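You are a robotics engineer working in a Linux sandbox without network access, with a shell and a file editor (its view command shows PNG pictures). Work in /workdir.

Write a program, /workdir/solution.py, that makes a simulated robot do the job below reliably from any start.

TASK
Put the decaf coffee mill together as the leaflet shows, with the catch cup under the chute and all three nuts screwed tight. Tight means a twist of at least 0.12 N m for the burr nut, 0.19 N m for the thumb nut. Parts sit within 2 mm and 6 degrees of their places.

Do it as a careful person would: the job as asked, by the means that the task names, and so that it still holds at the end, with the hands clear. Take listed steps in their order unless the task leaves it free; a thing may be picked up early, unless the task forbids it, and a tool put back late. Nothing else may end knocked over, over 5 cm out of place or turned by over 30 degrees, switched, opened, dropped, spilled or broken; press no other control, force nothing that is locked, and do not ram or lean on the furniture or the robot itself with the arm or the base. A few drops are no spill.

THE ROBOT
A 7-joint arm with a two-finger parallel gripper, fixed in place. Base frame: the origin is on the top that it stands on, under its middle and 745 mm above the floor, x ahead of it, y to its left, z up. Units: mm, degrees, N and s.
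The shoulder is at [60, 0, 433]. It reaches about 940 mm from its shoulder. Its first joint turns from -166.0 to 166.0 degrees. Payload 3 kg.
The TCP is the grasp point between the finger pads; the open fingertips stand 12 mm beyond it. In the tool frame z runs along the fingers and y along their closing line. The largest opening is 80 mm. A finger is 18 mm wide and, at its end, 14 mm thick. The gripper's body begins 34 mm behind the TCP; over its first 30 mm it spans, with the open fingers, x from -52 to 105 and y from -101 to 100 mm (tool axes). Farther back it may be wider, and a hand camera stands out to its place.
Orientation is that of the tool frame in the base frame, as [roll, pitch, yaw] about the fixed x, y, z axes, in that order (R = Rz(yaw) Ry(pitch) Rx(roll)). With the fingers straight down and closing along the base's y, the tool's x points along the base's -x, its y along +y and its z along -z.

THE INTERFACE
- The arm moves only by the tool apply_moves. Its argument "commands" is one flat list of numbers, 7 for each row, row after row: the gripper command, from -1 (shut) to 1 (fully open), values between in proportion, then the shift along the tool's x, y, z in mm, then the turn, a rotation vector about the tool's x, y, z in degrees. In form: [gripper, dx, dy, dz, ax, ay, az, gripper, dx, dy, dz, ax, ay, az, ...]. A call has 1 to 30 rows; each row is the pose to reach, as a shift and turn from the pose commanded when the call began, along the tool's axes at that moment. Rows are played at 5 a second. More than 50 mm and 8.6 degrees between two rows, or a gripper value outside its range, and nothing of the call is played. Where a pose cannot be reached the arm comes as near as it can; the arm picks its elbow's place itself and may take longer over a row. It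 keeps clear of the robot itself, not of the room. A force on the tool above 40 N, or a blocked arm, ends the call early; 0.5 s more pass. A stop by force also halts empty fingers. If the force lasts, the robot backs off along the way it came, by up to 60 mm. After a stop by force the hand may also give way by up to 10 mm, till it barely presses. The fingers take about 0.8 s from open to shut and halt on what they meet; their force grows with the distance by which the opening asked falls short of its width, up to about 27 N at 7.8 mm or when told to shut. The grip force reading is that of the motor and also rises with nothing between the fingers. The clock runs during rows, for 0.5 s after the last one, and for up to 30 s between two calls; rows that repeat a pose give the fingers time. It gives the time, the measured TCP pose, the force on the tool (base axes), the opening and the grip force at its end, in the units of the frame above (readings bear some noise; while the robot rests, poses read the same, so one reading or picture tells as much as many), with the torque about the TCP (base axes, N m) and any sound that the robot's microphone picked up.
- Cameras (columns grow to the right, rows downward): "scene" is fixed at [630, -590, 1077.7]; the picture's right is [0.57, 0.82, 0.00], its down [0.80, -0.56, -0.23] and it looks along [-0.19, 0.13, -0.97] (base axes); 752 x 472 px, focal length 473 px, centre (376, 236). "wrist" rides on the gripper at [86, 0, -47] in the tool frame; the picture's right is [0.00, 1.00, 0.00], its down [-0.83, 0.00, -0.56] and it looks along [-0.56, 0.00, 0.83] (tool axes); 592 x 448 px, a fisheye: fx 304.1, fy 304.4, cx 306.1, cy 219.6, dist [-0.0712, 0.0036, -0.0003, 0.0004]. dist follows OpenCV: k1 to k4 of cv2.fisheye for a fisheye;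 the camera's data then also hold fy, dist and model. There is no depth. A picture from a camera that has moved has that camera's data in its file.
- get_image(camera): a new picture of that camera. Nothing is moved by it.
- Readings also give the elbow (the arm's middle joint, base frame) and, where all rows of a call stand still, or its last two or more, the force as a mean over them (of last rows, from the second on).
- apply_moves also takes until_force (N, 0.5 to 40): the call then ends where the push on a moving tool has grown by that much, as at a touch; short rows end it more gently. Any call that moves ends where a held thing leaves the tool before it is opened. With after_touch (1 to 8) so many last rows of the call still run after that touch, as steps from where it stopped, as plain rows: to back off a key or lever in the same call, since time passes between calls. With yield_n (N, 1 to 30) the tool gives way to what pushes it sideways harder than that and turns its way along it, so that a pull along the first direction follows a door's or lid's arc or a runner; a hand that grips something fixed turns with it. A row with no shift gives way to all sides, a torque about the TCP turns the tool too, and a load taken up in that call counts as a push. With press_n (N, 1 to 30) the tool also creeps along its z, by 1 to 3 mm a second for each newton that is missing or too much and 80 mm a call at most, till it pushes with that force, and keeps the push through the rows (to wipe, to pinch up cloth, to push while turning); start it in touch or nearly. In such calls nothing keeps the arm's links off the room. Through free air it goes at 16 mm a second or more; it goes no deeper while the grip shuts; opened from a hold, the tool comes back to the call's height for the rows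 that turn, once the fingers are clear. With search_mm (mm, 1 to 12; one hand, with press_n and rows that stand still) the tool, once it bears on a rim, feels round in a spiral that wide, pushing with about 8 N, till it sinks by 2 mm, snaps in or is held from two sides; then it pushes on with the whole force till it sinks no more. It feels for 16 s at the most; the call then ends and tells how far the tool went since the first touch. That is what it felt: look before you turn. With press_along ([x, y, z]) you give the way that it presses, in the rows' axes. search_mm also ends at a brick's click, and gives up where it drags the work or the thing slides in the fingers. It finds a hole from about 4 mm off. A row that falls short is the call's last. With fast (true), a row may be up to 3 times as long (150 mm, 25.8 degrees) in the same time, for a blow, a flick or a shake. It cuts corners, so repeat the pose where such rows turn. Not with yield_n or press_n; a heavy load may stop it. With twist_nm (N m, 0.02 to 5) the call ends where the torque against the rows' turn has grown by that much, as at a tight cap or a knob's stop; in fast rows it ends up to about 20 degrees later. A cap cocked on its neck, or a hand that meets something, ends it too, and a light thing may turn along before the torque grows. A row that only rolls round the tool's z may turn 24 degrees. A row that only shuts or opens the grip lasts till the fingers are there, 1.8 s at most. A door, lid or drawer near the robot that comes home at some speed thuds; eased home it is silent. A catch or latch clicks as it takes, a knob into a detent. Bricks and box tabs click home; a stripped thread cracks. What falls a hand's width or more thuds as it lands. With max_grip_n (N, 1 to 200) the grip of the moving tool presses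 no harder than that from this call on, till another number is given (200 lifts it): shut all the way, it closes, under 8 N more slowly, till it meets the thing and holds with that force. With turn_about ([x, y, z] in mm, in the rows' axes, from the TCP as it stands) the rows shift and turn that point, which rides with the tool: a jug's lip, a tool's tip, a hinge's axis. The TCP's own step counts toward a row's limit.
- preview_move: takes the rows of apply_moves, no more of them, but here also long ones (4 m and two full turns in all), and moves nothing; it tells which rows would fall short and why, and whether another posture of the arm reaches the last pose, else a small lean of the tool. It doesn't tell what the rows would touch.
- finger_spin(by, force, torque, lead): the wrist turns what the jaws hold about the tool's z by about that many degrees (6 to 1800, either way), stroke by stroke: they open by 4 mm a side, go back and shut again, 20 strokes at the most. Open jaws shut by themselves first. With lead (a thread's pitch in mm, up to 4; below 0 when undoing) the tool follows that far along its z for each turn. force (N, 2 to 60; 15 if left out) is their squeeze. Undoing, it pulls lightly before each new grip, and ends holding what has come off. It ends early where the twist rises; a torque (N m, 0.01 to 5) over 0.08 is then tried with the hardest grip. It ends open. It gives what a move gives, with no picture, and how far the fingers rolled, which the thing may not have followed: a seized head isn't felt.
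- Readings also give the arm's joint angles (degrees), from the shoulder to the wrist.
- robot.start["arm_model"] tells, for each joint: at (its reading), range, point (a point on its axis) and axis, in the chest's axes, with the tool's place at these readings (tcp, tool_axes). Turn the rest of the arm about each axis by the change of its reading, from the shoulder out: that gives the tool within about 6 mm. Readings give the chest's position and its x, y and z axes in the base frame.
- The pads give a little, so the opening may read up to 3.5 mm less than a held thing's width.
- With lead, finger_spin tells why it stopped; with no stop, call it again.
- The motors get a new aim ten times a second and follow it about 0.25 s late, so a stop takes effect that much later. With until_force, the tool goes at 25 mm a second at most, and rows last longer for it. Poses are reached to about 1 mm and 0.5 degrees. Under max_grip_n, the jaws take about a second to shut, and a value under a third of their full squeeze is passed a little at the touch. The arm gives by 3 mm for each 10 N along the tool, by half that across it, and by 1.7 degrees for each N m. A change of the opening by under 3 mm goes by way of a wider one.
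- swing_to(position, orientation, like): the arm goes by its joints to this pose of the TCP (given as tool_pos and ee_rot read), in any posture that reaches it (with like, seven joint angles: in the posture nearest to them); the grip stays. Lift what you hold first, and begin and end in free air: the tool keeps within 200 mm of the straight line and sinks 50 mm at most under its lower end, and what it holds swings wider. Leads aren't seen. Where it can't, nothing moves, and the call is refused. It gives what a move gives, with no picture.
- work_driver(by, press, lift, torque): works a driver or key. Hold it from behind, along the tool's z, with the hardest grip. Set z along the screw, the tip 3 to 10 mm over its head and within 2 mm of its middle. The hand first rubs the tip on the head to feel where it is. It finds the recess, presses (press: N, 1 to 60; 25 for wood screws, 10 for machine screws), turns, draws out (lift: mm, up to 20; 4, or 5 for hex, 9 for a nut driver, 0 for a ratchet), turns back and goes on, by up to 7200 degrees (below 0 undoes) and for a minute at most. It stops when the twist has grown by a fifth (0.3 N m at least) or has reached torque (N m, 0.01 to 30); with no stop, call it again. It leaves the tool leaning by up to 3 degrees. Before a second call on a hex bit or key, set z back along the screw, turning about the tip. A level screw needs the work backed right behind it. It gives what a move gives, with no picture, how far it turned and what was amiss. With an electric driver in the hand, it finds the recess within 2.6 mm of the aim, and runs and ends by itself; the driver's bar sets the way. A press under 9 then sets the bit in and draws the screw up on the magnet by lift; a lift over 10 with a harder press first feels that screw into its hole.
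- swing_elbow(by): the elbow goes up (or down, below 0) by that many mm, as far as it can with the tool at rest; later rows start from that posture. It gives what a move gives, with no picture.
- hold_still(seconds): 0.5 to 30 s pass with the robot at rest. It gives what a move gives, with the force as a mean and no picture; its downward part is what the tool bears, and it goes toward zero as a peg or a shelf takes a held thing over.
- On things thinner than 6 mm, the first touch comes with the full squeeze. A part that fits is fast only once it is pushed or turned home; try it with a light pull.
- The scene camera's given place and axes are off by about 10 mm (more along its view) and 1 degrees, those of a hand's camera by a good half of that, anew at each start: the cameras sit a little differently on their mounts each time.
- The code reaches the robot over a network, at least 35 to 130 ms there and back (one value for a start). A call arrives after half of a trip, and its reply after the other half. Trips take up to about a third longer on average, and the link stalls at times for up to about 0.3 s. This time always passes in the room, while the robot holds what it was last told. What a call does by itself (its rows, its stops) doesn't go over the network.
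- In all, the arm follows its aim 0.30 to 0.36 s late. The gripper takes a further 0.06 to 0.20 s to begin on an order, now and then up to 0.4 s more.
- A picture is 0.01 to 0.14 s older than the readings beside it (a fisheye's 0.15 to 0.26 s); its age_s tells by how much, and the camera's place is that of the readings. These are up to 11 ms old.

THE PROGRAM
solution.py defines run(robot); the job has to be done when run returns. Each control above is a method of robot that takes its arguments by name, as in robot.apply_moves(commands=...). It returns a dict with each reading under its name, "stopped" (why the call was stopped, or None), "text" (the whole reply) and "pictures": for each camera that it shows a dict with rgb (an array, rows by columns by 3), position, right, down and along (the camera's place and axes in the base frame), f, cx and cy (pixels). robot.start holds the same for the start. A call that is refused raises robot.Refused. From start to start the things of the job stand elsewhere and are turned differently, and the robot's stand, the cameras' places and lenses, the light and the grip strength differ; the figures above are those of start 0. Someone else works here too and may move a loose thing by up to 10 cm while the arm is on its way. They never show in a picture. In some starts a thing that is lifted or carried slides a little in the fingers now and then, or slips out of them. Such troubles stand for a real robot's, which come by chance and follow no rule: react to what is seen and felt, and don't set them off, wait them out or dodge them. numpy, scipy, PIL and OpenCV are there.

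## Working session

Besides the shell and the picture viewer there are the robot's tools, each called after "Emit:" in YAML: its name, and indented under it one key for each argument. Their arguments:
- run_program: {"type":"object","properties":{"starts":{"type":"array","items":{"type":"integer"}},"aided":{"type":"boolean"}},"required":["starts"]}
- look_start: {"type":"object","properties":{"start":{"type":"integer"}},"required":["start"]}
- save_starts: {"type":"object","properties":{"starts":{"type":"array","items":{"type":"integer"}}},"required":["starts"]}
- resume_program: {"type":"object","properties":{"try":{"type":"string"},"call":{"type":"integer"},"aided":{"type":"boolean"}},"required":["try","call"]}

Start 0 reads:
time_s: 0.0
tool_pos: [489.0, -148.7, 395.2]
ee_rot: [180.0, 0.0, -180.0]
contact_force: [0.9, 0.6, 0.3]
wrist_torque: [-0.01, 0.0, -0.03]
gripper_width: 80.1
gripper_force: 0.0
joint angles: [17.3, -16.6, -35.3, 139.1, -11.6, 55.2, -10.2]
elbow: [48.2, -52.4, 756.2]
chest position: [0.0, 0.0, 432.9]
chest axes: [[1.0, 0.0, 0.0], [0.0, 1.0, 0.0], [0.0, 0.0, 1.0]]
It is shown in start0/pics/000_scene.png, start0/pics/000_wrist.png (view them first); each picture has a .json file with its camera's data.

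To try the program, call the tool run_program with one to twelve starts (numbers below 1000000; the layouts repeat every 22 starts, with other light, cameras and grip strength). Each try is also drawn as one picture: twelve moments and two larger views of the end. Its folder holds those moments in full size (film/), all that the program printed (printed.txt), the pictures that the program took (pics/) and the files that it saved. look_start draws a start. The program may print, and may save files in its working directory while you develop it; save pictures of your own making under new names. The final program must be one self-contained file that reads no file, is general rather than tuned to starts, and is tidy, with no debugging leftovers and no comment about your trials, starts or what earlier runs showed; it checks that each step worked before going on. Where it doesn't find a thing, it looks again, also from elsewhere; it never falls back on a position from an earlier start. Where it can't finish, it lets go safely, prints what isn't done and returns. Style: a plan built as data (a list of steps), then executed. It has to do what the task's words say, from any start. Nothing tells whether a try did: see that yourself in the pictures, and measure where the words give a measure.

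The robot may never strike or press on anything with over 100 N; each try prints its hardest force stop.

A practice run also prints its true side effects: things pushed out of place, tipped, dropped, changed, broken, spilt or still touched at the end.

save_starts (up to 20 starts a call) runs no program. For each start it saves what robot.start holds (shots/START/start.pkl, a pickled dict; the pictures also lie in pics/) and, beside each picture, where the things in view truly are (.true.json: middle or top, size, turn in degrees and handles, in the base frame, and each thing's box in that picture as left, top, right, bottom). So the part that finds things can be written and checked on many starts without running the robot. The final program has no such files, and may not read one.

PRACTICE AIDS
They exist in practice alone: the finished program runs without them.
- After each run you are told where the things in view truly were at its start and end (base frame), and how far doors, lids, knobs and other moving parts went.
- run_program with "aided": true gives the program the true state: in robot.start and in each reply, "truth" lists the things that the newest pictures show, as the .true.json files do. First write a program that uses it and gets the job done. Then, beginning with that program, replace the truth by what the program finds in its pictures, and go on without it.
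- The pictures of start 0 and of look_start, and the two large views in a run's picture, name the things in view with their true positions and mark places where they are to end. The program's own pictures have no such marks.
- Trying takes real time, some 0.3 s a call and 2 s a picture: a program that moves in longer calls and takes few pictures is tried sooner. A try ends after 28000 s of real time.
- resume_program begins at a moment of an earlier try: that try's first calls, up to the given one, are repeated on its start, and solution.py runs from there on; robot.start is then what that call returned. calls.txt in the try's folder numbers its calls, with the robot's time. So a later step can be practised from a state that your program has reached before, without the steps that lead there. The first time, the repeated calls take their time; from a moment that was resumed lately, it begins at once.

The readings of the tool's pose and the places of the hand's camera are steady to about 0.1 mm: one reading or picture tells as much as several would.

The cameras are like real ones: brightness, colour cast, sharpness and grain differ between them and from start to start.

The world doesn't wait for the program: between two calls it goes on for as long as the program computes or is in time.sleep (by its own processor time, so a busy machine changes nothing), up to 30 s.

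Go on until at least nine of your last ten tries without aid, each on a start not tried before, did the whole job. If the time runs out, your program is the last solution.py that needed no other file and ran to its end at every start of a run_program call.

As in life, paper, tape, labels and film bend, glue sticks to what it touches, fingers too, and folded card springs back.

```bash
cd /workdir; ls -laR . | head -50; cat start0/pics/*.json; nproc; free -g; python3 -c "import cv2, scipy, numpy; print(cv2.__version__, scipy.__version__, numpy.__version__)"; pip list 2>/dev/null
```

```text
.:
total 16
drwxr-xr-x  4 agent agent 4096 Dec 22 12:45 .
drwxr-xr-x 22 root  root  4096 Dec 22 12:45 ..
drwxr-xr-x  2 agent agent 4096 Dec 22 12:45 pics
drwxr-xr-x  3 agent agent 4096 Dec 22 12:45 start0

./pics:
total 8
drwxr-xr-x 2 agent agent 4096 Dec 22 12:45 .
drwxr-xr-x 4 agent agent 4096 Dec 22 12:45 ..

./start0:
total 12
drwxr-xr-x 3 agent agent 4096 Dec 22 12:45 .
drwxr-xr-x 4 agent agent 4096 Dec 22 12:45 ..
drwxr-xr-x 2 agent agent 4096 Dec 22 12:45 pics

./start0/pics:
total 788
drwxr-xr-x 2 agent agent   4096 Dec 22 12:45 .
drwxr-xr-x 3 agent agent   4096 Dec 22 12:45 ..
-rw-r--r-- 1 agent agent    196 Jan  1  1970 000_scene.json
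-rw-r--r-- 1 agent agent 474715 Jan  1  1970 000_scene.png
-rw-r--r-- 1 agent agent    271 Jan  1  1970 000_wrist.json
-rw-r--r-- 1 agent agent 315144 Jan  1  1970 000_wrist.png
{"position": [630.0, -590.0, 1077.7], "right": [0.5713, 0.8207, 0.0], "down": [0.7996, -0.5566, -0.2257], "along": [-0.1852, 0.1289, -0.9742], "f": 472.8, "cx": 376.0, "cy": 236.0, "age_s": 0.084}{"position": [403.3, -148.2, 442.0], "right": [0.0003, 1.0, -0.0008], "down": [0.8273, 0.0002, 0.5618], "along": [0.5618, -0.0008, -0.8273], "f": 304.1, "cx": 306.1, "cy": 219.6, "fy": 304.4, "dist": [-0.0712, 0.0036, -0.0003, 0.0004], "model": "fisheye", "age_s": 0.256}2
               total        used        free      shared  buff/cache   available
Mem:               3           0           3           0           0           3
Swap:              0           0           0
4.12.0 1.16.1 2.3.5
```

View /workdir/start0/pics/000_scene.png

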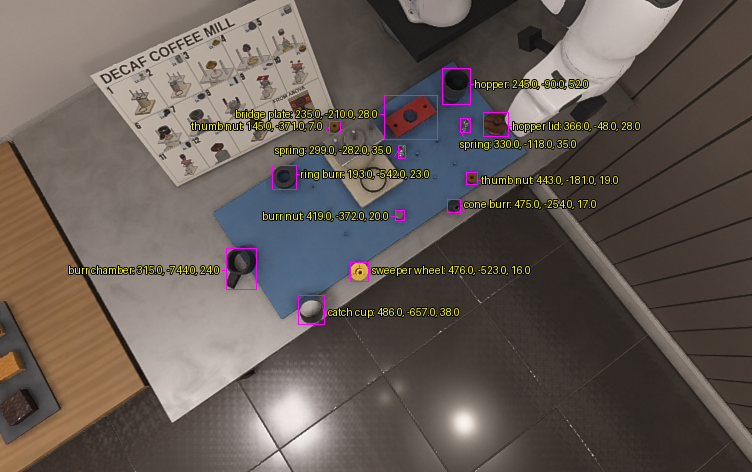

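View /workdir/start0/pics/000_wrist.png

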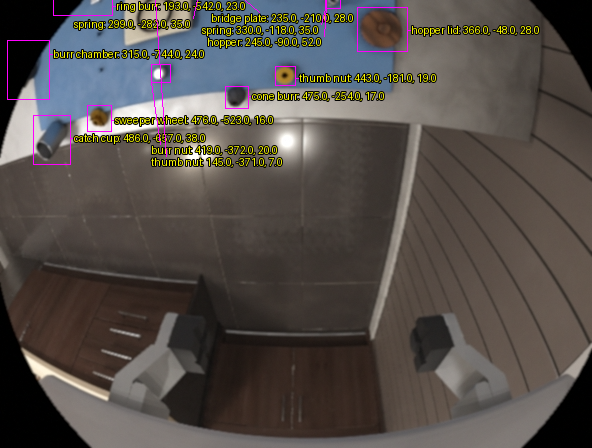

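Emit:
save_starts:
  starts: [0,1,2,3,4,5,6,7,8,9,10]

```text
shots/0: start.pkl, pics/000_scene.true.json, pics/000_wrist.true.json
shots/1: start.pkl, pics/000_scene.true.json, pics/000_wrist.true.json
shots/2: start.pkl, pics/000_scene.true.json, pics/000_wrist.true.json
shots/3: start.pkl, pics/000_scene.true.json, pics/000_wrist.true.json
shots/4: start.pkl, pics/000_scene.true.json, pics/000_wrist.true.json
shots/5: start.pkl, pics/000_scene.true.json, pics/000_wrist.true.json
shots/6: start.pkl, pics/000_scene.true.json, pics/000_wrist.true.json
shots/7: start.pkl, pics/000_scene.true.json, pics/000_wrist.true.json
shots/8: start.pkl, pics/000_scene.true.json, pics/000_wrist.true.json
shots/9: start.pkl, pics/000_scene.true.json, pics/000_wrist.true.json
shots/10: start.pkl, pics/000_scene.true.json, pics/000_wrist.true.json
```

Emit:
look_start:
  start: 1

```text
time_s: 0.0
tool_pos: [342.0, -293.4, 352.3]
ee_rot: [180.0, 0.0, 180.0]
contact_force: [0.2, 0.4, -0.2]
wrist_torque: [0.02, -0.06, 0.0]
gripper_width: 79.6
gripper_force: 0.0
joint angles: [-45.7, -18.0, -0.5, 150.7, -0.2, 47.3, -46.0]
elbow: [46.5, 13.5, 759.3]
chest position: [-0.1, -0.0, 432.9]
chest axes: [[1.0, 0.0004, 0.0], [-0.0004, 1.0, 0.0], [0.0, 0.0, 1.0]]
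pictures: runs/002_start1/pics/000_scene.png, runs/002_start1/pics/000_wrist.png
```

```bash
cd /workdir; cat shots/0/pics/000_scene.true.json; echo; ls -R shots/0; python3 -c "
import pickle
d=pickle.load(open('shots/0/start.pkl','rb'))
for k,v in d.items():
    if k=='pictures':
        for c,p in v.items():
            print(c,{a:(b if a!='rgb' else b.shape) for a,b in p.items()})
    else: print(k,v)
"
```

```text
{"time_s": 0.0, "things": [{"name": "catch cup", "centre": [486.0, -657.0, 38.0], "size": [52.0, 52.0, 62.0], "yaw": 161.0, "tilt": 20, "foot_top_z": [-3.0, 78.0], "box": [298, 295, 324, 324]}, {"name": "sweeper wheel", "centre": [476.0, -523.0, 16.0], "size": [42.0, 42.0, 16.0], "yaw": 22.0, "tilt": 24, "foot_top_z": [-2.0, 34.0], "box": [350, 262, 368, 281]}, {"name": "cone burr", "centre": [475.0, -254.0, 17.0], "size": [30.0, 29.0, 20.0], "yaw": -123.0, "tilt": 37, "foot_top_z": [-4.0, 37.0], "box": [447, 199, 460, 212]}, {"name": "burr chamber", "centre": [315.0, -744.0, 24.0], "size": [58.0, 93.0, 32.0], "yaw": 27.0, "tilt": 13, "foot_top_z": [-4.0, 52.0], "box": [226, 248, 256, 289]}, {"name": "ring burr", "centre": [193.0, -542.0, 23.0], "size": [54.0, 54.0, 22.0], "yaw": 11.0, "tilt": 0, "foot_top_z": [12.0, 34.0], "box": [272, 165, 296, 189]}, {"name": "bridge plate", "centre": [235.0, -210.0, 28.0], "size": [116.0, 56.0, 8.0], "yaw": 90.0, "tilt": 0, "foot_top_z": [24.0, 32.0], "box": [384, 95, 437, 139]}, {"name": "spring", "centre": [330.0, -118.0, 35.0], "size": [15.0, 14.0, 46.0], "yaw": -18.0, "tilt": 0, "foot_top_z": [12.0, 58.0], "box": [460, 118, 470, 132]}, {"name": "spring", "centre": [299.0, -282.0, 35.0], "size": [15.0, 14.0, 46.0], "yaw": 64.0, "tilt": 0, "foot_top_z": [12.0, 58.0], "box": [398, 145, 405, 158]}, {"name": "hopper",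 "centre": [245.0, -90.0, 52.0], "size": [60.0, 60.0, 79.0], "yaw": 90.0, "tilt": 0, "foot_top_z": [12.0, 91.0], "box": [442, 68, 470, 104]}, {"name": "hopper lid", "centre": [366.0, -48.0, 28.0], "size": [60.0, 60.0, 31.0], "yaw": -134.0, "tilt": 0, "foot_top_z": [12.0, 43.0], "box": [483, 112, 508, 136]}, {"name": "burr nut", "centre": [419.0, -372.0, 20.0], "size": [22.0, 22.0, 16.0], "yaw": 147.0, "tilt": 0, "foot_top_z": [12.0, 28.0], "box": [395, 210, 404, 220]}, {"name": "thumb nut", "centre": [443.0, -181.0, 19.0], "size": [26.0, 25.0, 14.0], "yaw": 149.0, "tilt": 0, "foot_top_z": [12.0, 26.0], "box": [466, 172, 477, 184]}, {"name": "thumb nut", "centre": [145.0, -371.0, 7.0], "size": [26.0, 25.0, 14.0], "yaw": 4.0, "tilt": 0, "foot_top_z": [0.0, 14.0], "box": [329, 121, 340, 133]}]}
shots/0:
pics
start.pkl

shots/0/pics:
000_scene.json
000_scene.png
000_scene.true.json
000_wrist.json
000_wrist.png
000_wrist.true.json
stopped None
text time_s: 0.0
tool_pos: [489.0, -148.7, 395.2]
ee_rot: [180.0, 0.0, -180.0]
contact_force: [0.9, 0.6, 0.3]
wrist_torque: [-0.01, 0.0, -0.03]
gripper_width: 80.1
gripper_force: 0.0
joint angles: [17.3, -16.6, -35.3, 139.1, -11.6, 55.2, -10.2]
elbow: [48.2, -52.4, 756.2]
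chest position: [0.0, 0.0, 432.9]
chest axes: [[1.0, 0.0, 0.0], [0.0, 1.0, 0.0], [0.0, 0.0, 1.0]]
time_s 0.0
tool_pos [489.0, -148.7, 395.2]
ee_rot [180.0, 0.0, -180.0]
contact_force [0.9, 0.6, 0.3]
wrist_torque [-0.01, 0.0, -0.03]
gripper_width 80.1
gripper_force 0.0
joint angles [17.3, -16.6, -35.3, 139.1, -11.6, 55.2, -10.2]
elbow [48.2, -52.4, 756.2]
chest position [0.0, 0.0, 432.9]
chest axes [[1.0, 0.0, 0.0], [0.0, 1.0, 0.0], [0.0, 0.0, 1.0]]
scene {'position': array([ 630. , -590. , 1077.7]), 'right': array([0.5713, 0.8207, 0.    ]), 'down': array([ 0.7996, -0.5566, -0.2257]), 'along': array([-0.1852,  0.1289, -0.9742]), 'f': 472.8, 'cx': 376.0, 'cy': 236.0, 'age_s': 0.084, 'rgb': (472, 752, 3)}
wrist {'position': array([ 403.3, -148.2,  442. ]), 'right': array([ 3.e-04,  1.e+00, -8.e-04]), 'down': array([8.273e-01, 2.000e-04, 5.618e-01]), 'along': array([ 5.618e-01, -8.000e-04, -8.273e-01]), 'f': 304.1, 'cx': 306.1, 'cy': 219.6, 'fy': 304.4, 'dist': array([-0.0712,  0.0036, -0.0003,  0.0004]), 'model': 'fisheye', 'age_s': 0.256, 'rgb': (448, 592, 3)}
arm_model {'at': [17.31, -16.59, -35.28, 139.05, -11.58, 55.18, -10.15], 'range': [[-164.0, 164.0], [-99.0, 99.0], [-164.0, 164.0], [6.0, 174.0], [-164.0, 164.0], [-33.0, 179.0], [-209.0, 119.0]], 'point': [[60.0, 0.0, 0.0], [60.0, 0.0, 0.0], [-26.1, -26.8, 302.9], [49.7, -53.1, 322.1], [402.5, -133.1, 169.1], [402.5, -133.1, 169.1], [489.1, -148.6, 62.1]], 'axis': [[0.0, 0.0, 1.0], [-0.2975, 0.9547, 0.0], [-0.2725, -0.0849, 0.9584], [0.2856, 0.9441, 0.1649], [0.808, -0.1447, -0.5712], [0.1764, 0.9843, 0.0002], [-0.0001, 0.0002, -1.0]], 'slides': [False, False, False, False, False, False, False], 'tcp': [489.0, -148.6, -37.9], 'tool_axes': [[-1.0, 0.0001, 0.0002], [0.0001, 1.0, 0.0002], [-0.0001, 0.0002, -1.0]]}
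```

View /workdir/runs/002_start1/pics/000_scene.png

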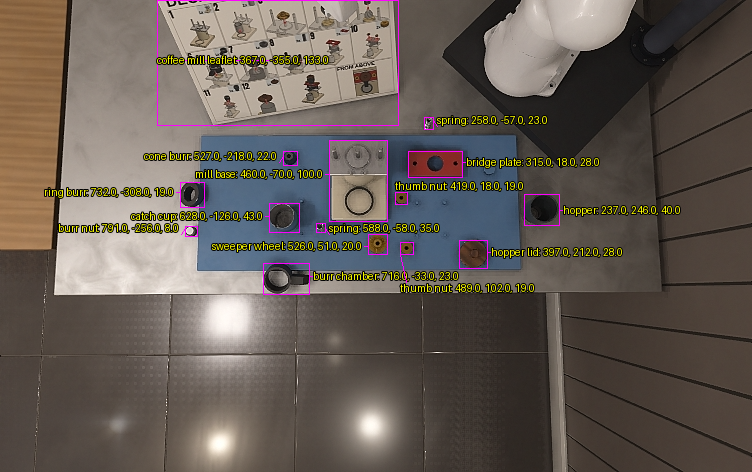

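View /workdir/runs/002_start1/pics/000_wrist.png

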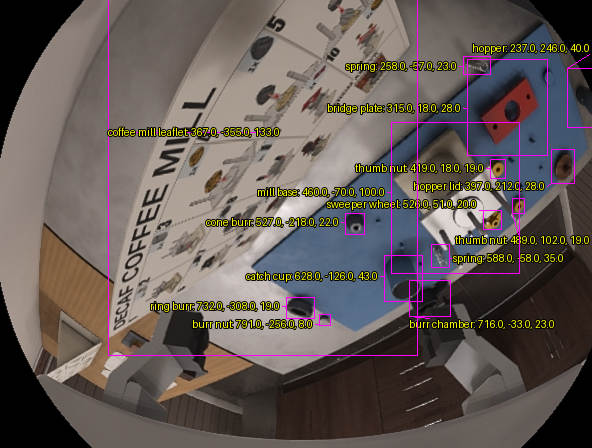

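Emit:
save_starts:
  starts: [11,12,13,14,15,16,17,18,19,20,21]

```text
shots/11: start.pkl, pics/000_scene.true.json, pics/000_wrist.true.json
shots/12: start.pkl, pics/000_scene.true.json, pics/000_wrist.true.json
shots/13: start.pkl, pics/000_scene.true.json, pics/000_wrist.true.json
shots/14: start.pkl, pics/000_scene.true.json, pics/000_wrist.true.json
shots/15: start.pkl, pics/000_scene.true.json, pics/000_wrist.true.json
shots/16: start.pkl, pics/000_scene.true.json, pics/000_wrist.true.json
shots/17: start.pkl, pics/000_scene.true.json, pics/000_wrist.true.json
shots/18: start.pkl, pics/000_scene.true.json, pics/000_wrist.true.json
shots/19: start.pkl, pics/000_scene.true.json, pics/000_wrist.true.json
shots/20: start.pkl, pics/000_scene.true.json, pics/000_wrist.true.json
shots/21: start.pkl, pics/000_scene.true.json, pics/000_wrist.true.json
```

```bash
cd /workdir; python3 -c "
import json,pickle
for s in range(22):
    d=pickle.load(open(f'shots/{s}/start.pkl','rb'))
    p=d['pictures']['scene']
    print('==',s,d['tool_pos'],d['ee_rot'],p['position'],p['along'],p['f'], d['pictures']['wrist']['f'])
    T={}
    for c in ['scene','wrist']:
        for t in json.load(open(f'shots/{s}/pics/000_{c}.true.json'))['things']:
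            T[(t['name'],tuple(t['centre']))]=t
    for k in sorted(T):
        t=T[k]
        if s<4 or t['tilt']>0 or 'mill' in t['name']:
            print('   ',t['name'],t['centre'],t['size'] if s<4 else '',t['yaw'],t['tilt'],t['foot_top_z'],{a:b for a,b in t.items() if a not in('name','centre','size','yaw','tilt','foot_top_z','box')})
    print('    n',len(T))
" 2>&1 | head -250
```

```text
== 0 [489.0, -148.7, 395.2] [180.0, 0.0, -180.0] [ 630.  -590.  1077.7] [-0.1852  0.1289 -0.9742] 472.8 304.1
    bridge plate [235.0, -210.0, 28.0] [116.0, 56.0, 8.0] 90.0 0 [24.0, 32.0] {}
    burr chamber [315.0, -744.0, 24.0] [58.0, 93.0, 32.0] 27.0 13 [-4.0, 52.0] {}
    burr nut [419.0, -372.0, 20.0] [22.0, 22.0, 16.0] 147.0 0 [12.0, 28.0] {}
    catch cup [486.0, -657.0, 38.0] [52.0, 52.0, 62.0] 161.0 20 [-3.0, 78.0] {}
    cone burr [475.0, -254.0, 17.0] [30.0, 29.0, 20.0] -123.0 37 [-4.0, 37.0] {}
    hopper [245.0, -90.0, 52.0] [60.0, 60.0, 79.0] 90.0 0 [12.0, 91.0] {}
    hopper lid [366.0, -48.0, 28.0] [60.0, 60.0, 31.0] -134.0 0 [12.0, 43.0] {}
    ring burr [193.0, -542.0, 23.0] [54.0, 54.0, 22.0] 11.0 0 [12.0, 34.0] {}
    spring [299.0, -282.0, 35.0] [15.0, 14.0, 46.0] 64.0 0 [12.0, 58.0] {}
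    spring [330.0, -118.0, 35.0] [15.0, 14.0, 46.0] -18.0 0 [12.0, 58.0] {}
    sweeper wheel [476.0, -523.0, 16.0] [42.0, 42.0, 16.0] 22.0 24 [-2.0, 34.0] {}
    thumb nut [145.0, -371.0, 7.0] [26.0, 25.0, 14.0] 4.0 0 [0.0, 14.0] {}
    thumb nut [443.0, -181.0, 19.0] [26.0, 25.0, 14.0] 149.0 0 [12.0, 26.0] {}
    n 13
== 1 [342.0, -293.4, 352.3] [180.0, 0.0, 180.0] [ 612.7  115.9 1087.4] [-0.0826 -0.0832 -0.9931] 505.7 304.1
    bridge plate [315.0, 18.0, 28.0] [116.0, 56.0, 8.0] 135.0 0 [24.0, 32.0] {}
    burr chamber [716.0, -33.0, 23.0] [58.0, 93.0, 32.0] -141.0 18 [-3.0, 50.0] {}
    burr nut [791.0, -256.0, 8.0] [22.0, 22.0, 16.0] -144.0 0 [0.0, 16.0] {}
    catch cup [628.0, -126.0, 43.0] [52.0, 52.0, 62.0] -167.0 0 [12.0, 74.0] {}
    coffee mill leaflet [367.0, -355.0, 133.0] [420.0, 193.0, 265.0] 145.0 0 [0.0, 265.0] {}
    cone burr [527.0, -218.0, 22.0] [30.0, 29.0, 20.0] -17.0 0 [12.0, 32.0] {}
    hopper [237.0, 246.0, 40.0] [60.0, 60.0, 79.0] 154.0 0 [0.0, 79.0] {}
    hopper lid [397.0, 212.0, 28.0] [60.0, 60.0, 31.0] -84.0 0 [12.0, 43.0] {}
    mill base [460.0, -70.0, 100.0] [120.0, 162.0, 175.0] 135.0 0 [12.0, 187.0] {}
    ring burr [732.0, -308.0, 19.0] [54.0, 54.0, 22.0] 171.0 26 [-7.0, 45.0] {}
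    spring [258.0, -57.0, 23.0] [15.0, 14.0, 46.0] -177.0 0 [0.0, 46.0] {}
    spring [588.0, -58.0, 35.0] [15.0, 14.0, 46.0] 102.0 0 [12.0, 58.0] {}
    sweeper wheel [526.0, 51.0, 20.0] [42.0, 42.0, 16.0] 159.0 0 [12.0, 28.0] {}
    thumb nut [419.0, 18.0, 19.0] [26.0, 25.0, 14.0] 139.0 0 [12.0, 26.0] {}
    thumb nut [489.0, 102.0, 19.0] [26.0, 25.0, 14.0] -46.0 0 [12.0, 26.0] {}
    n 15
== 2 [489.2, 25.4, 381.8] [180.0, 0.0, -180.0] [ 881.8  234.7 1397.5] [-0.3027 -0.0848 -0.9493] 648.4 304.1
    blue parts board [417.0, 28.0, 14.0] [700.0, 300.0, 28.0] 135.0 0 [0.0, 28.0] {}
    bridge plate [244.0, 88.0, 28.0] [116.0, 56.0, 8.0] 135.0 0 [24.0, 32.0] {}
    burr chamber [679.0, -48.0, 28.0] [58.0, 93.0, 32.0] 61.0 0 [12.0, 44.0] {}
    burr nut [462.0, 108.0, 20.0] [22.0, 22.0, 16.0] -173.0 0 [12.0, 28.0] {}
    catch cup [588.0, -238.0, 43.0] [52.0, 52.0, 62.0] 70.0 0 [12.0, 74.0] {}
    cone burr [586.0, -9.0, 22.0] [30.0, 29.0, 20.0] -112.0 0 [12.0, 32.0] {}
    hopper [360.0, 145.0, 52.0] [60.0, 60.0, 79.0] -105.0 0 [12.0, 91.0] {}
    hopper lid [206.0, 329.0, 24.0] [60.0, 60.0, 31.0] 44.0 23 [-2.0, 50.0] {}
    mill base [390.0, 1.0, 100.0] [120.0, 162.0, 175.0] 135.0 0 [12.0, 187.0] {}
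    ring burr [475.0, -156.0, 23.0] [54.0, 54.0, 22.0] 85.0 0 [12.0, 34.0] {}
    spring [218.0, 238.0, 35.0] [15.0, 14.0, 46.0] 179.0 0 [12.0, 58.0] {}
    spring [278.0, 346.0, 35.0] [15.0, 14.0, 46.0] 124.0 0 [12.0, 58.0] {}
    sweeper wheel [397.0, -126.0, 20.0] [42.0, 42.0, 16.0] 135.0 0 [12.0, 28.0] {}
    thumb nut [447.0, 177.0, 19.0] [26.0, 25.0, 14.0] 39.0 0 [12.0, 26.0] {}
    thumb nut [544.0, 55.0, 19.0] [26.0, 25.0, 14.0] 72.0 0 [12.0, 26.0] {}
    n 15
== 3 [373.9, -142.6, 395.5] [179.9, -0.1, 180.0] [1236.1   78.3  632.7] [-0.8323 -0.0096 -0.5542] 522.4 304.1
    bridge plate [244.0, 159.0, 28.0] [116.0, 56.0, 8.0] 135.0 0 [24.0, 32.0] {}
    burr chamber [627.0, -181.0, 28.0] [58.0, 93.0, 32.0] 18.0 0 [12.0, 44.0] {}
    burr nut [651.0, -61.0, 20.0] [22.0, 22.0, 16.0] -145.0 0 [12.0, 28.0] {}
    catch cup [488.0, -148.0, 43.0] [52.0, 52.0, 62.0] -113.0 0 [12.0, 74.0] {}
    coffee mill leaflet [361.0, -276.0, 133.0] [420.0, 193.0, 265.0] 141.0 0 [0.0, 265.0] {}
    cone burr [710.0, 49.0, 10.0] [30.0, 29.0, 20.0] 45.0 0 [0.0, 20.0] {}
    hopper [486.0, 230.0, 52.0] [60.0, 60.0, 79.0] 79.0 0 [12.0, 91.0] {}
    hopper lid [339.0, 245.0, 28.0] [60.0, 60.0, 31.0] -137.0 0 [12.0, 43.0] {}
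    mill base [390.0, 71.0, 100.0] [120.0, 162.0, 175.0] 135.0 0 [12.0, 187.0] {}
    ring burr [764.0, -30.0, 20.0] [54.0, 54.0, 22.0] 57.0 29 [-7.0, 47.0] {}
    spring [353.0, -40.0, 35.0] [15.0, 14.0, 46.0] 95.0 0 [12.0, 58.0] {}
    spring [404.0, 358.0, 7.0] [15.0, 14.0, 46.0] 131.0 90 [-3.0, 17.0] {}
    sweeper wheel [603.0, 117.0, 20.0] [42.0, 42.0, 16.0] 173.0 0 [12.0, 28.0] {}
    thumb nut [148.0, 304.0, 19.0] [26.0, 25.0, 14.0] 113.0 0 [12.0, 26.0] {}
    thumb nut [199.0, 268.0, 19.0] [26.0, 25.0, 14.0] -43.0 0 [12.0, 26.0] {}
    n 15
== 4 [471.3, -114.9, 355.9] [180.0, 0.0, 180.0] [ 666.6  322.5 1150.2] [-0.1307 -0.2404 -0.9618] 520.5 304.1
    catch cup [769.0, -3.0, 37.0]  31.0 16 [-2.0, 75.0] {}
    coffee mill leaflet [481.0, -427.0, 133.0]  142.0 0 [0.0, 265.0] {}
    mill base [496.0, -34.0, 100.0]  135.0 0 [12.0, 187.0] {}
    n 16
== 5 [435.7, 32.8, 361.2] [-180.0, 0.0, 180.0] [ 677.3  249.4 1097.9] [-0.2199 -0.1872 -0.9574] 621.4 304.1
    catch cup [758.0, -297.0, 26.0]  -136.0 90 [-3.0, 55.0] {}
    hopper lid [200.0, 273.0, 18.0]  -99.0 6 [-2.0, 37.0] {}
    mill base [425.0, -34.0, 100.0]  135.0 0 [12.0, 187.0] {}
    ring burr [632.0, 60.0, 13.0]  -76.0 5 [-1.0, 27.0] {}
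    thumb nut [440.0, 258.0, 7.0]  -153.0 180 [0.0, 14.0] {}
    n 15
== 6 [419.8, 27.9, 381.8] [-180.0, 0.0, 180.0] [ 748.2  181.7 1089.7] [-0.1622 -0.0405 -0.9859] 526.0 304.1
    burr chamber [731.0, 30.0, 22.0]  53.0 16 [-3.0, 48.0] {}
    burr nut [591.0, 197.0, 8.0]  -23.0 180 [0.0, 16.0] {}
    coffee mill leaflet [367.0, -299.0, 133.0]  135.0 0 [0.0, 265.0] {}
    mill base [460.0, 1.0, 100.0]  135.0 0 [12.0, 187.0] {}
    thumb nut [662.0, 81.0, 10.0]  56.0 30 [-4.0, 24.0] {}
    n 16
== 7 [517.9, 212.6, 337.9] [-180.0, 0.0, -180.0] [ 360.5  657.6 1112.9] [ 0.0843 -0.2627 -0.9612] 541.2 304.1
    coffee mill leaflet [675.0, 25.0, 133.0]  -175.0 0 [0.0, 265.0] {}
    hopper [275.0, 141.0, 41.0]  14.0 8 [-3.0, 85.0] {}
    mill base [425.0, 276.0, 100.0]  180.0 0 [12.0, 187.0] {}
    sweeper wheel [521.0, 481.0, 15.0]  -73.0 20 [-2.0, 31.0] {}
    thumb nut [360.0, 153.0, 10.0]  -153.0 26 [-4.0, 24.0] {}
    n 16
== 8 [471.3, -115.5, 331.1] [-180.0, 0.0, -179.9] [ 706.8  302.9 1400.2] [-0.2054 -0.1366 -0.9691] 648.4 304.1
    coffee mill leaflet [286.0, -246.0, 133.0]  133.0 0 [0.0, 265.0] {}
    mill base [354.0, 36.0, 100.0]  135.0 0 [12.0, 187.0] {}
    ring burr [666.0, -181.0, 13.0]  -57.0 5 [-1.0, 27.0] {}
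    n 16
== 9 [466.0, 237.6, 347.6] [-180.0, 0.0, -180.0] [ 810.1  -15.1 1105.9] [-0.2111 -0.054  -0.976 ] 645.4 304.1
    hopper [430.0, 150.0, 52.0]  63.0 2 [11.0, 93.0] {}
    mill base [460.0, -70.0, 100.0]  135.0 0 [12.0, 187.0] {}
    ring burr [813.0, -245.0, 13.0]  150.0 5 [-1.0, 27.0] {}
    n 15
== 10 [365.6, -319.0, 407.4] [180.0, 0.0, -180.0] [ 869.5   59.9 1048.1] [-0.3061  0.0333 -0.9514] 422.1 304.1
    coffee mill leaflet [401.0, -350.0, 133.0]  143.0 0 [0.0, 265.0] {}
    sweeper wheel [648.0, 106.0, 14.0]  -62.0 19 [-2.0, 30.0] {}
    thumb nut [573.0, 174.0, 10.0]  -146.0 23 [-3.0, 22.0] {}
    n 14
== 11 [268.9, -275.8, 387.7] [-180.0, 0.0, 180.0] [ 685.3  242.  1044.4] [-0.1308 -0.3267 -0.936 ] 440.6 304.1
    coffee mill leaflet [345.0, -364.0, 133.0]  137.0 0 [0.0, 265.0] {}
    mill base [460.0, -70.0, 100.0]  135.0 0 [12.0, 187.0] {}
    n 15
== 12 [424.1, 142.8, 398.9] [180.0, 0.0, -180.0] [1130.6  689.1  667.3] [-0.7302 -0.3735 -0.5721] 544.2 304.1
    coffee mill leaflet [595.0, 12.0, 133.0]  -179.0 0 [0.0, 265.0] {}
    cone burr [612.0, 481.0, 15.0]  95.0 25 [0.0, 31.0] {}
    hopper lid [2.0, 397.0, 22.0]  102.0 16 [-3.0, 46.0] {}
    mill base [375.0, 276.0, 100.0]  180.0 0 [12.0, 187.0] {}
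    thumb nut [334.0, 474.0, 12.0]  157.0 52 [-7.0, 30.0] {}
    n 16
== 13 [158.1, -409.2, 315.5] [180.0, 0.0, 180.0] [ 726.5 -211.7 1087.2] [-0.3619 -0.1274 -0.9235] 583.5 304.1
    coffee mill leaflet [-10.0, -577.0, 133.0]  100.0 0 [0.0, 265.0] {}
    cone burr [477.0, -255.0, 16.0]  123.0 33 [-3.0, 36.0] {}
    hopper [410.0, 49.0, 28.0]  179.0 76 [-16.0, 71.0] {}
    hopper lid [332.0, -16.0, 25.0]  97.0 27 [-4.0, 54.0] {}
    mill base [276.0, -375.0, 100.0]  90.0 0 [12.0, 187.0] {}
    n 16
== 14 [174.8, -420.4, 375.4] [-180.0, 0.0, -180.0] [ 675.2 -466.8 1088.7] [-0.272   0.0472 -0.9611] 628.4 304.1
    mill base [226.0, -425.0, 100.0]  90.0 0 [12.0, 187.0] {}
    n 15
== 15 [209.6, 451.3, 350.8] [-180.0, 0.0, 180.0] [ 325.7  778.3 1096.8] [ 0.0139 -0.3651 -0.9309] 603.4 304.1
    hopper [-36.0, 308.0, 28.0]  -64.0 76 [-18.0, 75.0] {}
    hopper lid [75.0, 473.0, 25.0]  35.0 27 [-8.0, 58.0] {}
    mill base [375.0, 276.0, 100.0]  180.0 0 [12.0, 187.0] {}
    sweeper wheel [524.0, 478.0, 15.0]  -125.0 22 [-3.0, 34.0] {}
    n 15
== 16 [421.4, 240.8, 371.8] [180.0, 0.0, 180.0] [1332.6  173.   451.6] [-0.9523  0.0989 -0.2888] 648.4 304.1
    hopper [289.0, 584.0, 28.0]  -132.0 76 [-16.0, 71.0] {}
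    mill base [354.0, 388.0, 100.0]  45.0 0 [12.0, 187.0] {}
    spring [386.0, 610.0, 7.0]  11.0 90 [-3.0, 17.0] {}
    thumb nut [411.0, 651.0, 7.0]  167.0 180 [0.0, 14.0] {}
    n 15
== 17 [62.8, -516.0, 309.2] [180.0, 0.0, -180.0] [ 517.1 -524.4 1103.5] [-0.1544  0.0834 -0.9845] 579.9 304.1
    coffee mill leaflet [-77.0, -591.0, 133.0]  86.0 0 [0.0, 265.0] {}
    mill base [226.0, -425.0, 100.0]  90.0 0 [12.0, 187.0] {}
    thumb nut [250.0, -42.0, 7.0]  112.0 180 [0.0, 14.0] {}
    n 16
== 18 [417.7, 246.7, 346.7] [180.0, 0.0, 180.0] [977.7 674.5 760.9] [-0.682  -0.3285 -0.6535] 574.4 304.1
    catch cup [646.0, 319.0, 37.0]  90.0 20 [0.0, 75.0] {}
    coffee mill leaflet [474.0, -29.0, 133.0]  -177.0 0 [0.0, 265.0] {}
    hopper [-151.0, 349.0, 28.0]  -74.0 76 [-22.0, 78.0] {}
    hopper lid [58.0, 487.0, 22.0]  -105.0 16 [-3.0, 47.0] {}
    mill base [275.0, 276.0, 100.0]  -180.0 0 [12.0, 187.0] {}
    spring [-100.0, 265.0, 7.0]  95.0 90 [-2.0, 16.0] {}
    n 16
== 19 [530.6, 173.7, 373.9] [180.0, 0.0, 180.0] [1143.5 -119.2  932.4] [-0.6395  0.1547 -0.7531] 621.8 304.1
    hopper lid [374.0, 368.0, 25.0]  41.0 26 [-3.0, 53.0] {}
    mill base [425.0, 36.0, 100.0]  135.0 0 [12.0, 187.0] {}
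    ring burr [295.0, -24.0, 17.0]  159.0 16 [-4.0, 37.0] {}
    sweeper wheel [583.0, 163.0, 15.0]  -152.0 22 [-2.0, 32.0] {}
    thumb nut [443.0, 301.0, 10.0]  -97.0 27 [-4.0, 24.0] {}
    n 15
== 20 [55.5, 427.0, 333.9] [180.0, 0.0, 180.0] [ 684.4  690.9 1127.9] [-0.1861 -0.2369 -0.9535] 569.8 304.1
    burr chamber [574.0, 523.0, 26.0]  70.0 19 [-3.0, 55.0] {}
    hopper [191.0, 418.0, 52.0]  110.0 2 [11.0, 92.0] {}
    mill base [375.0, 326.0, 100.0]  180.0 0 [12.0, 187.0] {}
    ring burr [738.0, 467.0, 18.0]  64.0 23 [-6.0, 43.0] {}
    n 14
== 21 [382.1, -366.1, 372.5] [180.0, 0.0, 180.0] [  994.4 -1215.3   946.2] [-0.534   0.59   -0.6056] 648.4 304.1
    hopper [230.0, -15.0, 28.0]  -169.0 76 [-22.0, 78.0] {}
    mill base [226.0, -425.0, 100.0]  90.0 0 [12.0, 187.0] {}
    thumb nut [106.0, -391.0, 12.0]  -82.0 58 [-2.0, 26.0] {}
    n 15
```

```bash
cd /workdir; mkdir -p v; python3 -c "
from PIL import Image
for g in range(4):
    W=Image.new('RGB',(752*2,472*3))
    for i in range(6):
        s=g*6+i
        if s<22: W.paste(Image.open(f'shots/{s}/pics/000_scene.png'),(752*(i%2),472*(i//2)))
    W.save(f'v/sc{g}.png')
"
```

```text
(no output)
```

View /workdir/v/sc0.png

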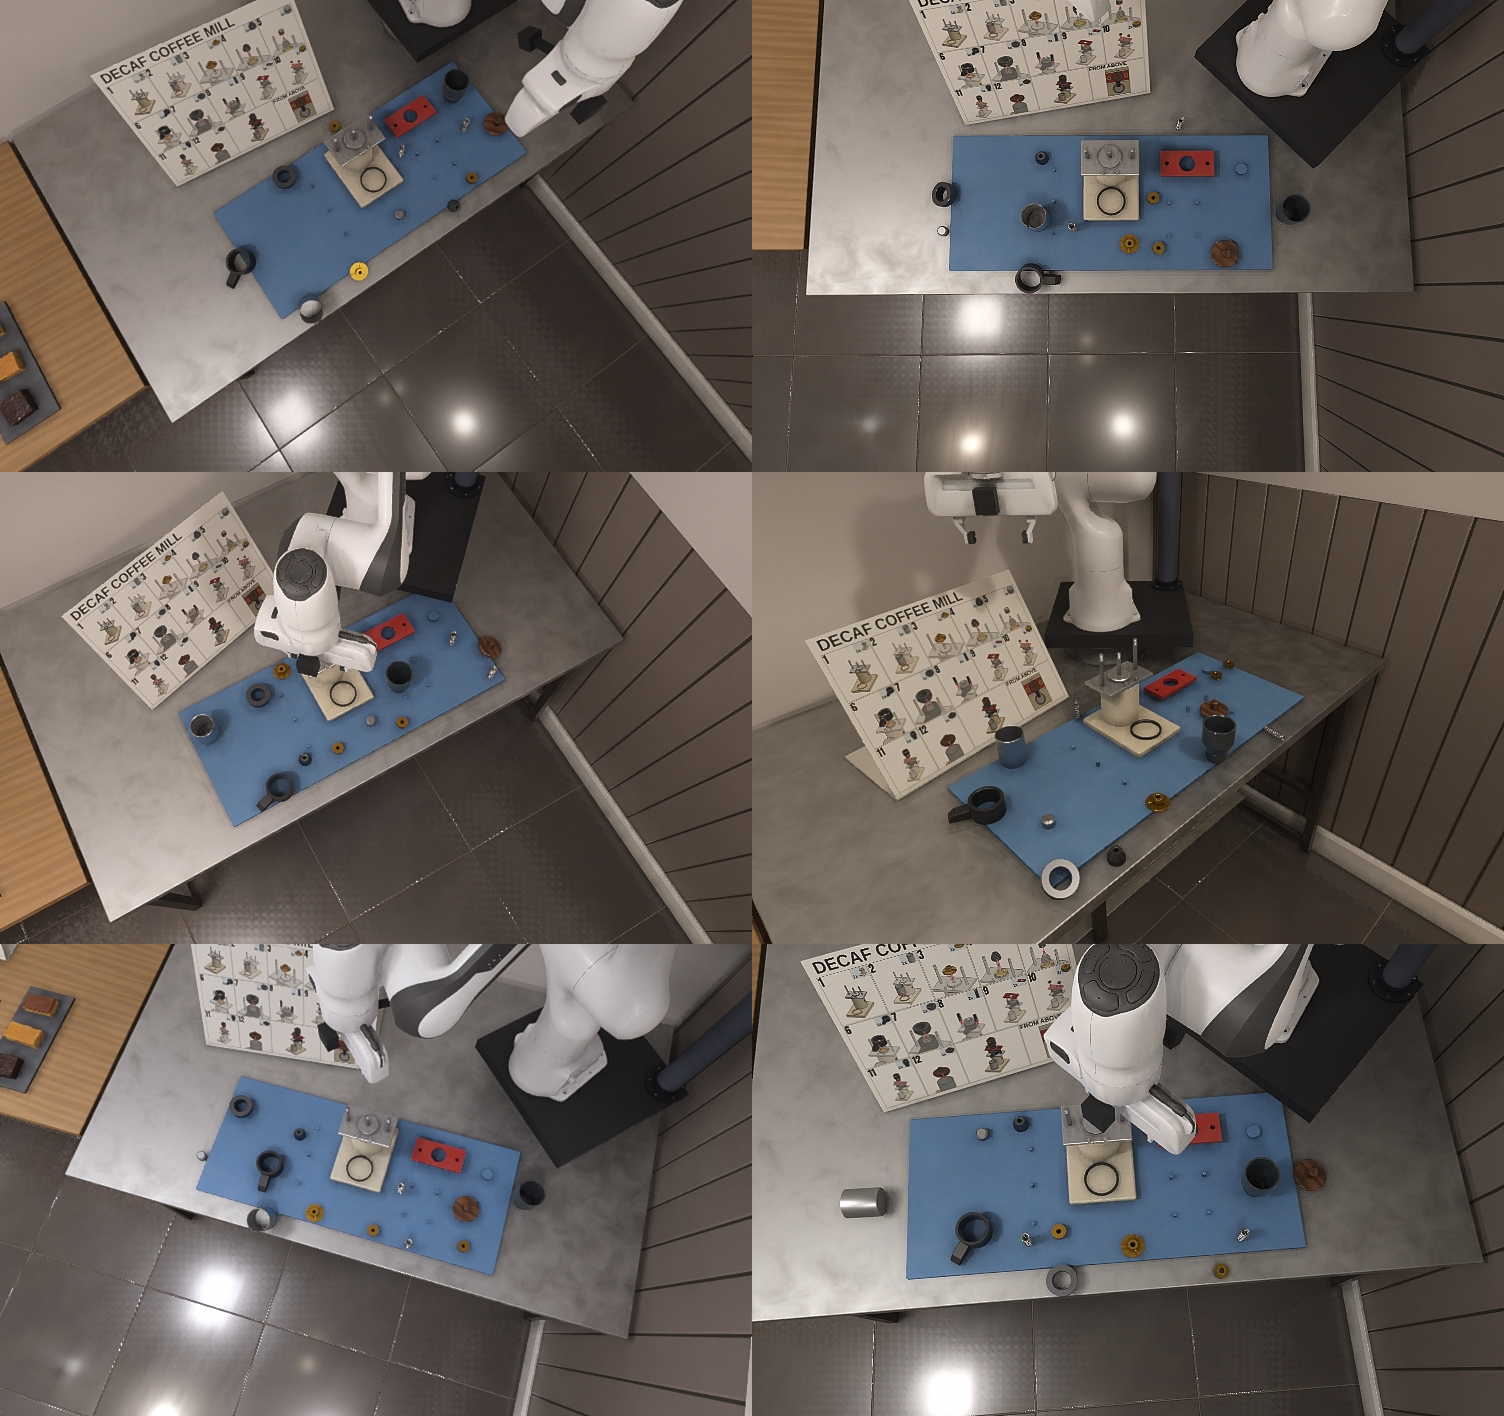

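View /workdir/v/sc2.png

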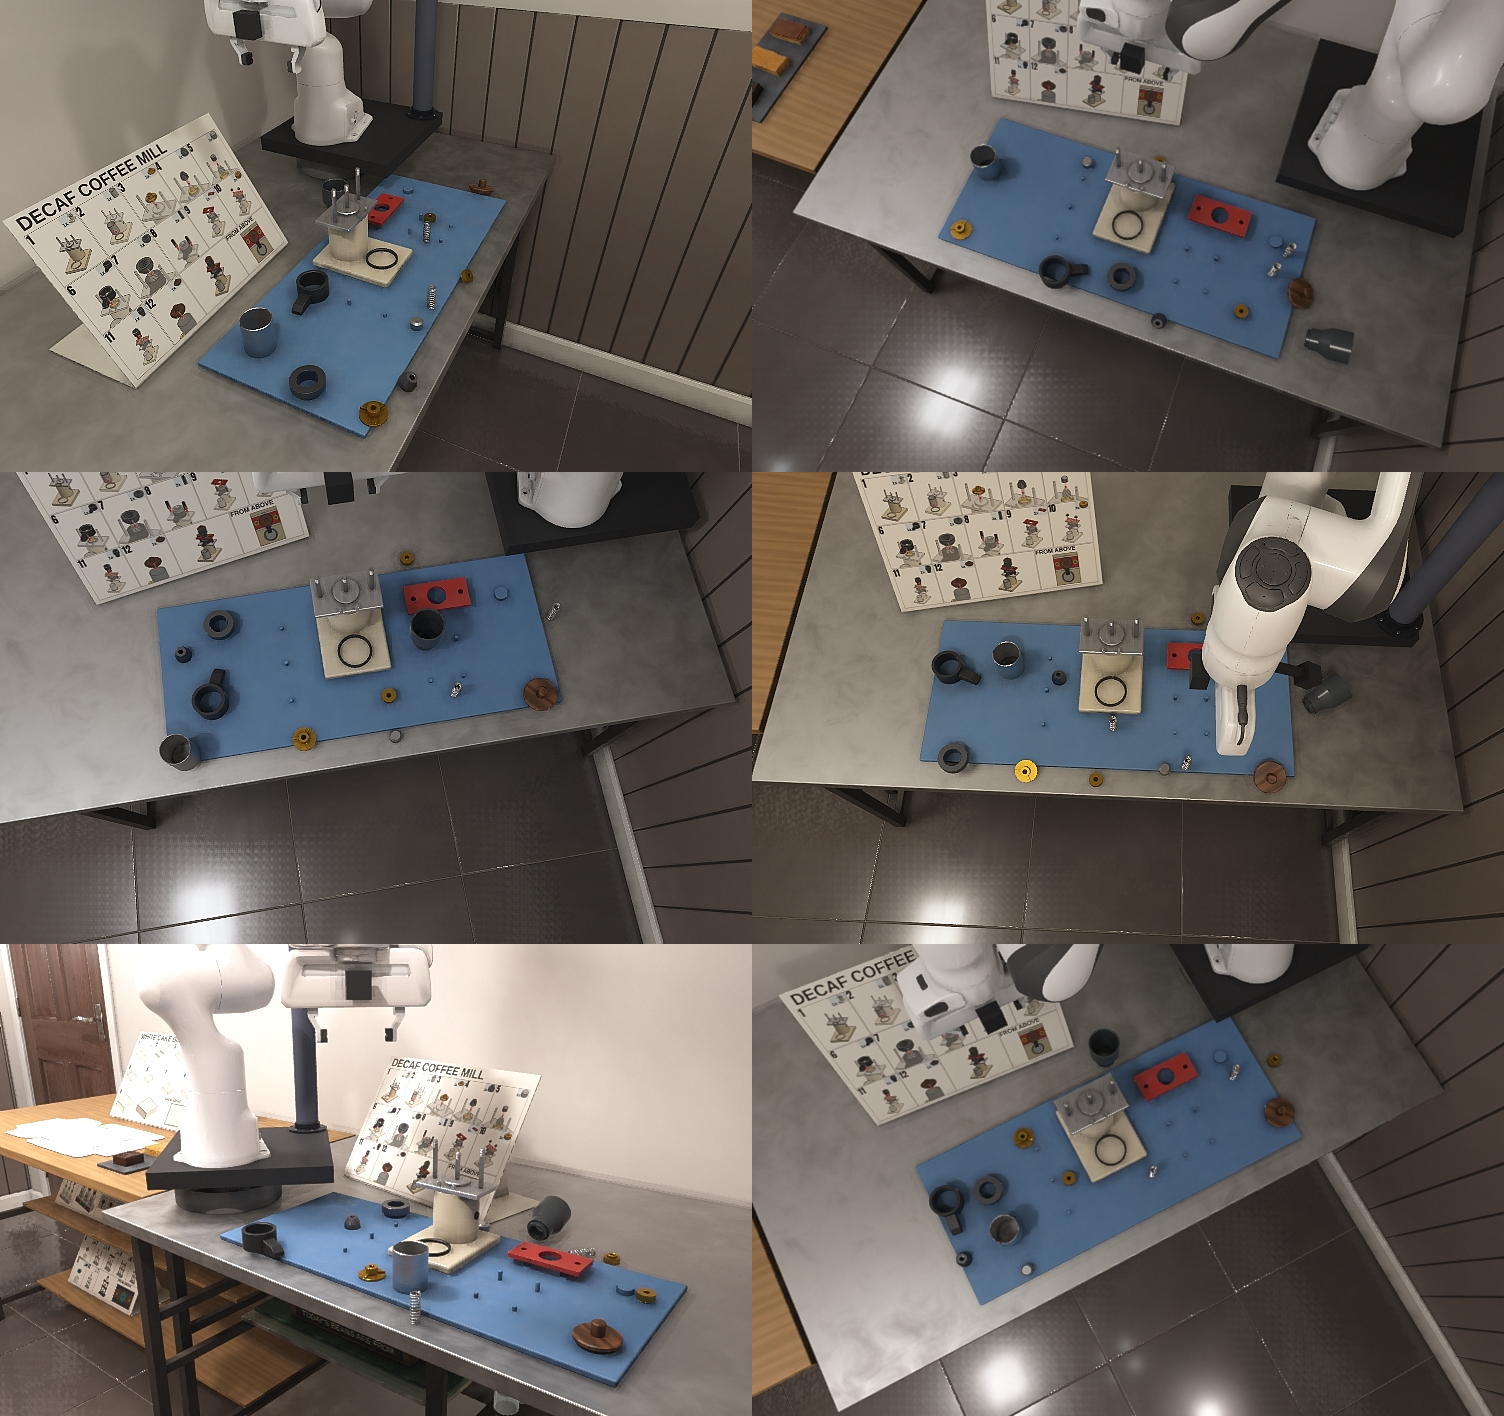

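```bash
cd /workdir; mkdir -p dev; cat > dev/mini.py <<'EOF'
import numpy as np, os, sys, time, pickle
from scipy.spatial.transform import Rotation as Rot
def unit(v):
    v=np.asarray(v,float); return v/np.linalg.norm(v)
CAM_P=np.array([86.,0,-47.])
CAM_R=np.array([[0,1,0],[-0.8273,0,-0.5618],[-0.5618,0,0.8273]]).T  # columns right, down, along in tool
class Arm:
    def __init__(s,robot):
        s.r=robot; s.grip=1.0; s.take(robot.start); s.P=s.p.copy(); s.Q=s.R.copy()
    def take(s,d):
        s.d=d
        if 'tool_pos' in d:
            s.p=np.array(d['tool_pos'],float); s.R=Rot.from_euler('xyz',d['ee_rot'],degrees=True).as_matrix()
        return d
    def go(s,p,R=None,step=40,turn=8,**kw):
        R=s.Q if R is None else R; p=np.asarray(p,float)
        while True:
            d=s.Q.T@(p-s.P); a=Rot.from_matrix(s.Q.T@R).as_rotvec(degrees=True)
            n=max(1,int(np.ceil(max(np.linalg.norm(d)/step,np.linalg.norm(a)/turn))))
            m=min(n,30)
            rows=[]
            for i in range(1,m+1): rows+=[s.grip,*(d*i/n),*(a*i/n)]
            o=s.take(s.r.apply_moves(commands=[float(x) for x in rows],**kw))
            s.P=s.P+s.Q@d*m/n; s.Q=s.Q@Rot.from_rotvec(a*m/n,degrees=True).as_matrix()
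            if o['stopped'] or np.linalg.norm(s.P-s.p)>5:
                print('STOP',o['text']); s.P=s.p.copy(); s.Q=s.R.copy(); return o
            if m==n: return o
    def swing(s,p,R,like=None):
        kw={} if like is None else {'like':like}
        o=s.take(s.r.swing_to(position=[float(x) for x in p],orientation=[float(x) for x in Rot.from_matrix(R).as_euler('xyz',degrees=True)],**kw))
        s.P=np.array(p,float); s.Q=R.copy(); return o
def cam_pose(c,target,updir):
    al=unit(np.asarray(target,float)-c); rt=unit(np.cross(al,updir)); dn=np.cross(al,rt)
    Rc=np.array([rt,dn,al]).T; R=Rc@CAM_R.T
    R=Rot.from_matrix(R).as_matrix()
    return np.asarray(c)-R@CAM_P,R
def down(az):
    # tool x (camera side) points along azimuth az
    a=np.radians(az); x=np.array([np.cos(a),np.sin(a),0]); z=np.array([0,0,-1.])
    return np.array([x,np.cross(z,x),z]).T
EOF
cat dev/mini.py > solution.py; cat >> solution.py <<'EOF'
def run(robot):
    print(os.getcwd(), os.listdir('.'), sys.path, os.path.exists('/workdir/dev/mini.py'), os.cpu_count())
    print([m for m in dir(robot) if not m.startswith('_')])
    A=Arm(robot)
    T={t['name']:t for t in robot.start['truth']} if isinstance(robot.start['truth'],list) else None
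    print(robot.start['truth'])
    c=np.array([675.,25,133]); yaw=np.radians(-175)
    ex=np.array([np.cos(yaw),np.sin(yaw),0]); ey=np.array([-ex[1],ex[0],0]); ez=np.array([0,0,1.])
    up=ey*np.cos(np.radians(62))+ez*np.sin(np.radians(62)); n=np.cross(ex,up)
    c=c-ey*25
    first=True
    for u,v,dist in [(0,30,300),(140,70,170),(0,70,170),(-140,70,170),(-140,0,170),(0,0,170),(140,0,170),(100,-80,190),(-100,-80,190)]:
        t=c+ex*u+up*v
        nn=unit(n+up*(0.3 if v<-50 else 0.1))
        p,R=cam_pose(t+nn*dist,t,up)
        print(p,R[:,2])
        try:
            if first:
                A.go(A.P+[0,0,50]); o=A.swing(p,R); first=False
            else: o=A.go(p,R)
            print(o['text'], list(o.keys()), list(o['pictures']))
            t0=time.time(); o=robot.get_image(camera='wrist'); print(time.time()-t0, list(o.keys()))
        except robot.Refused as e: print('refused',e)
EOF
```

```text
(no output)
```

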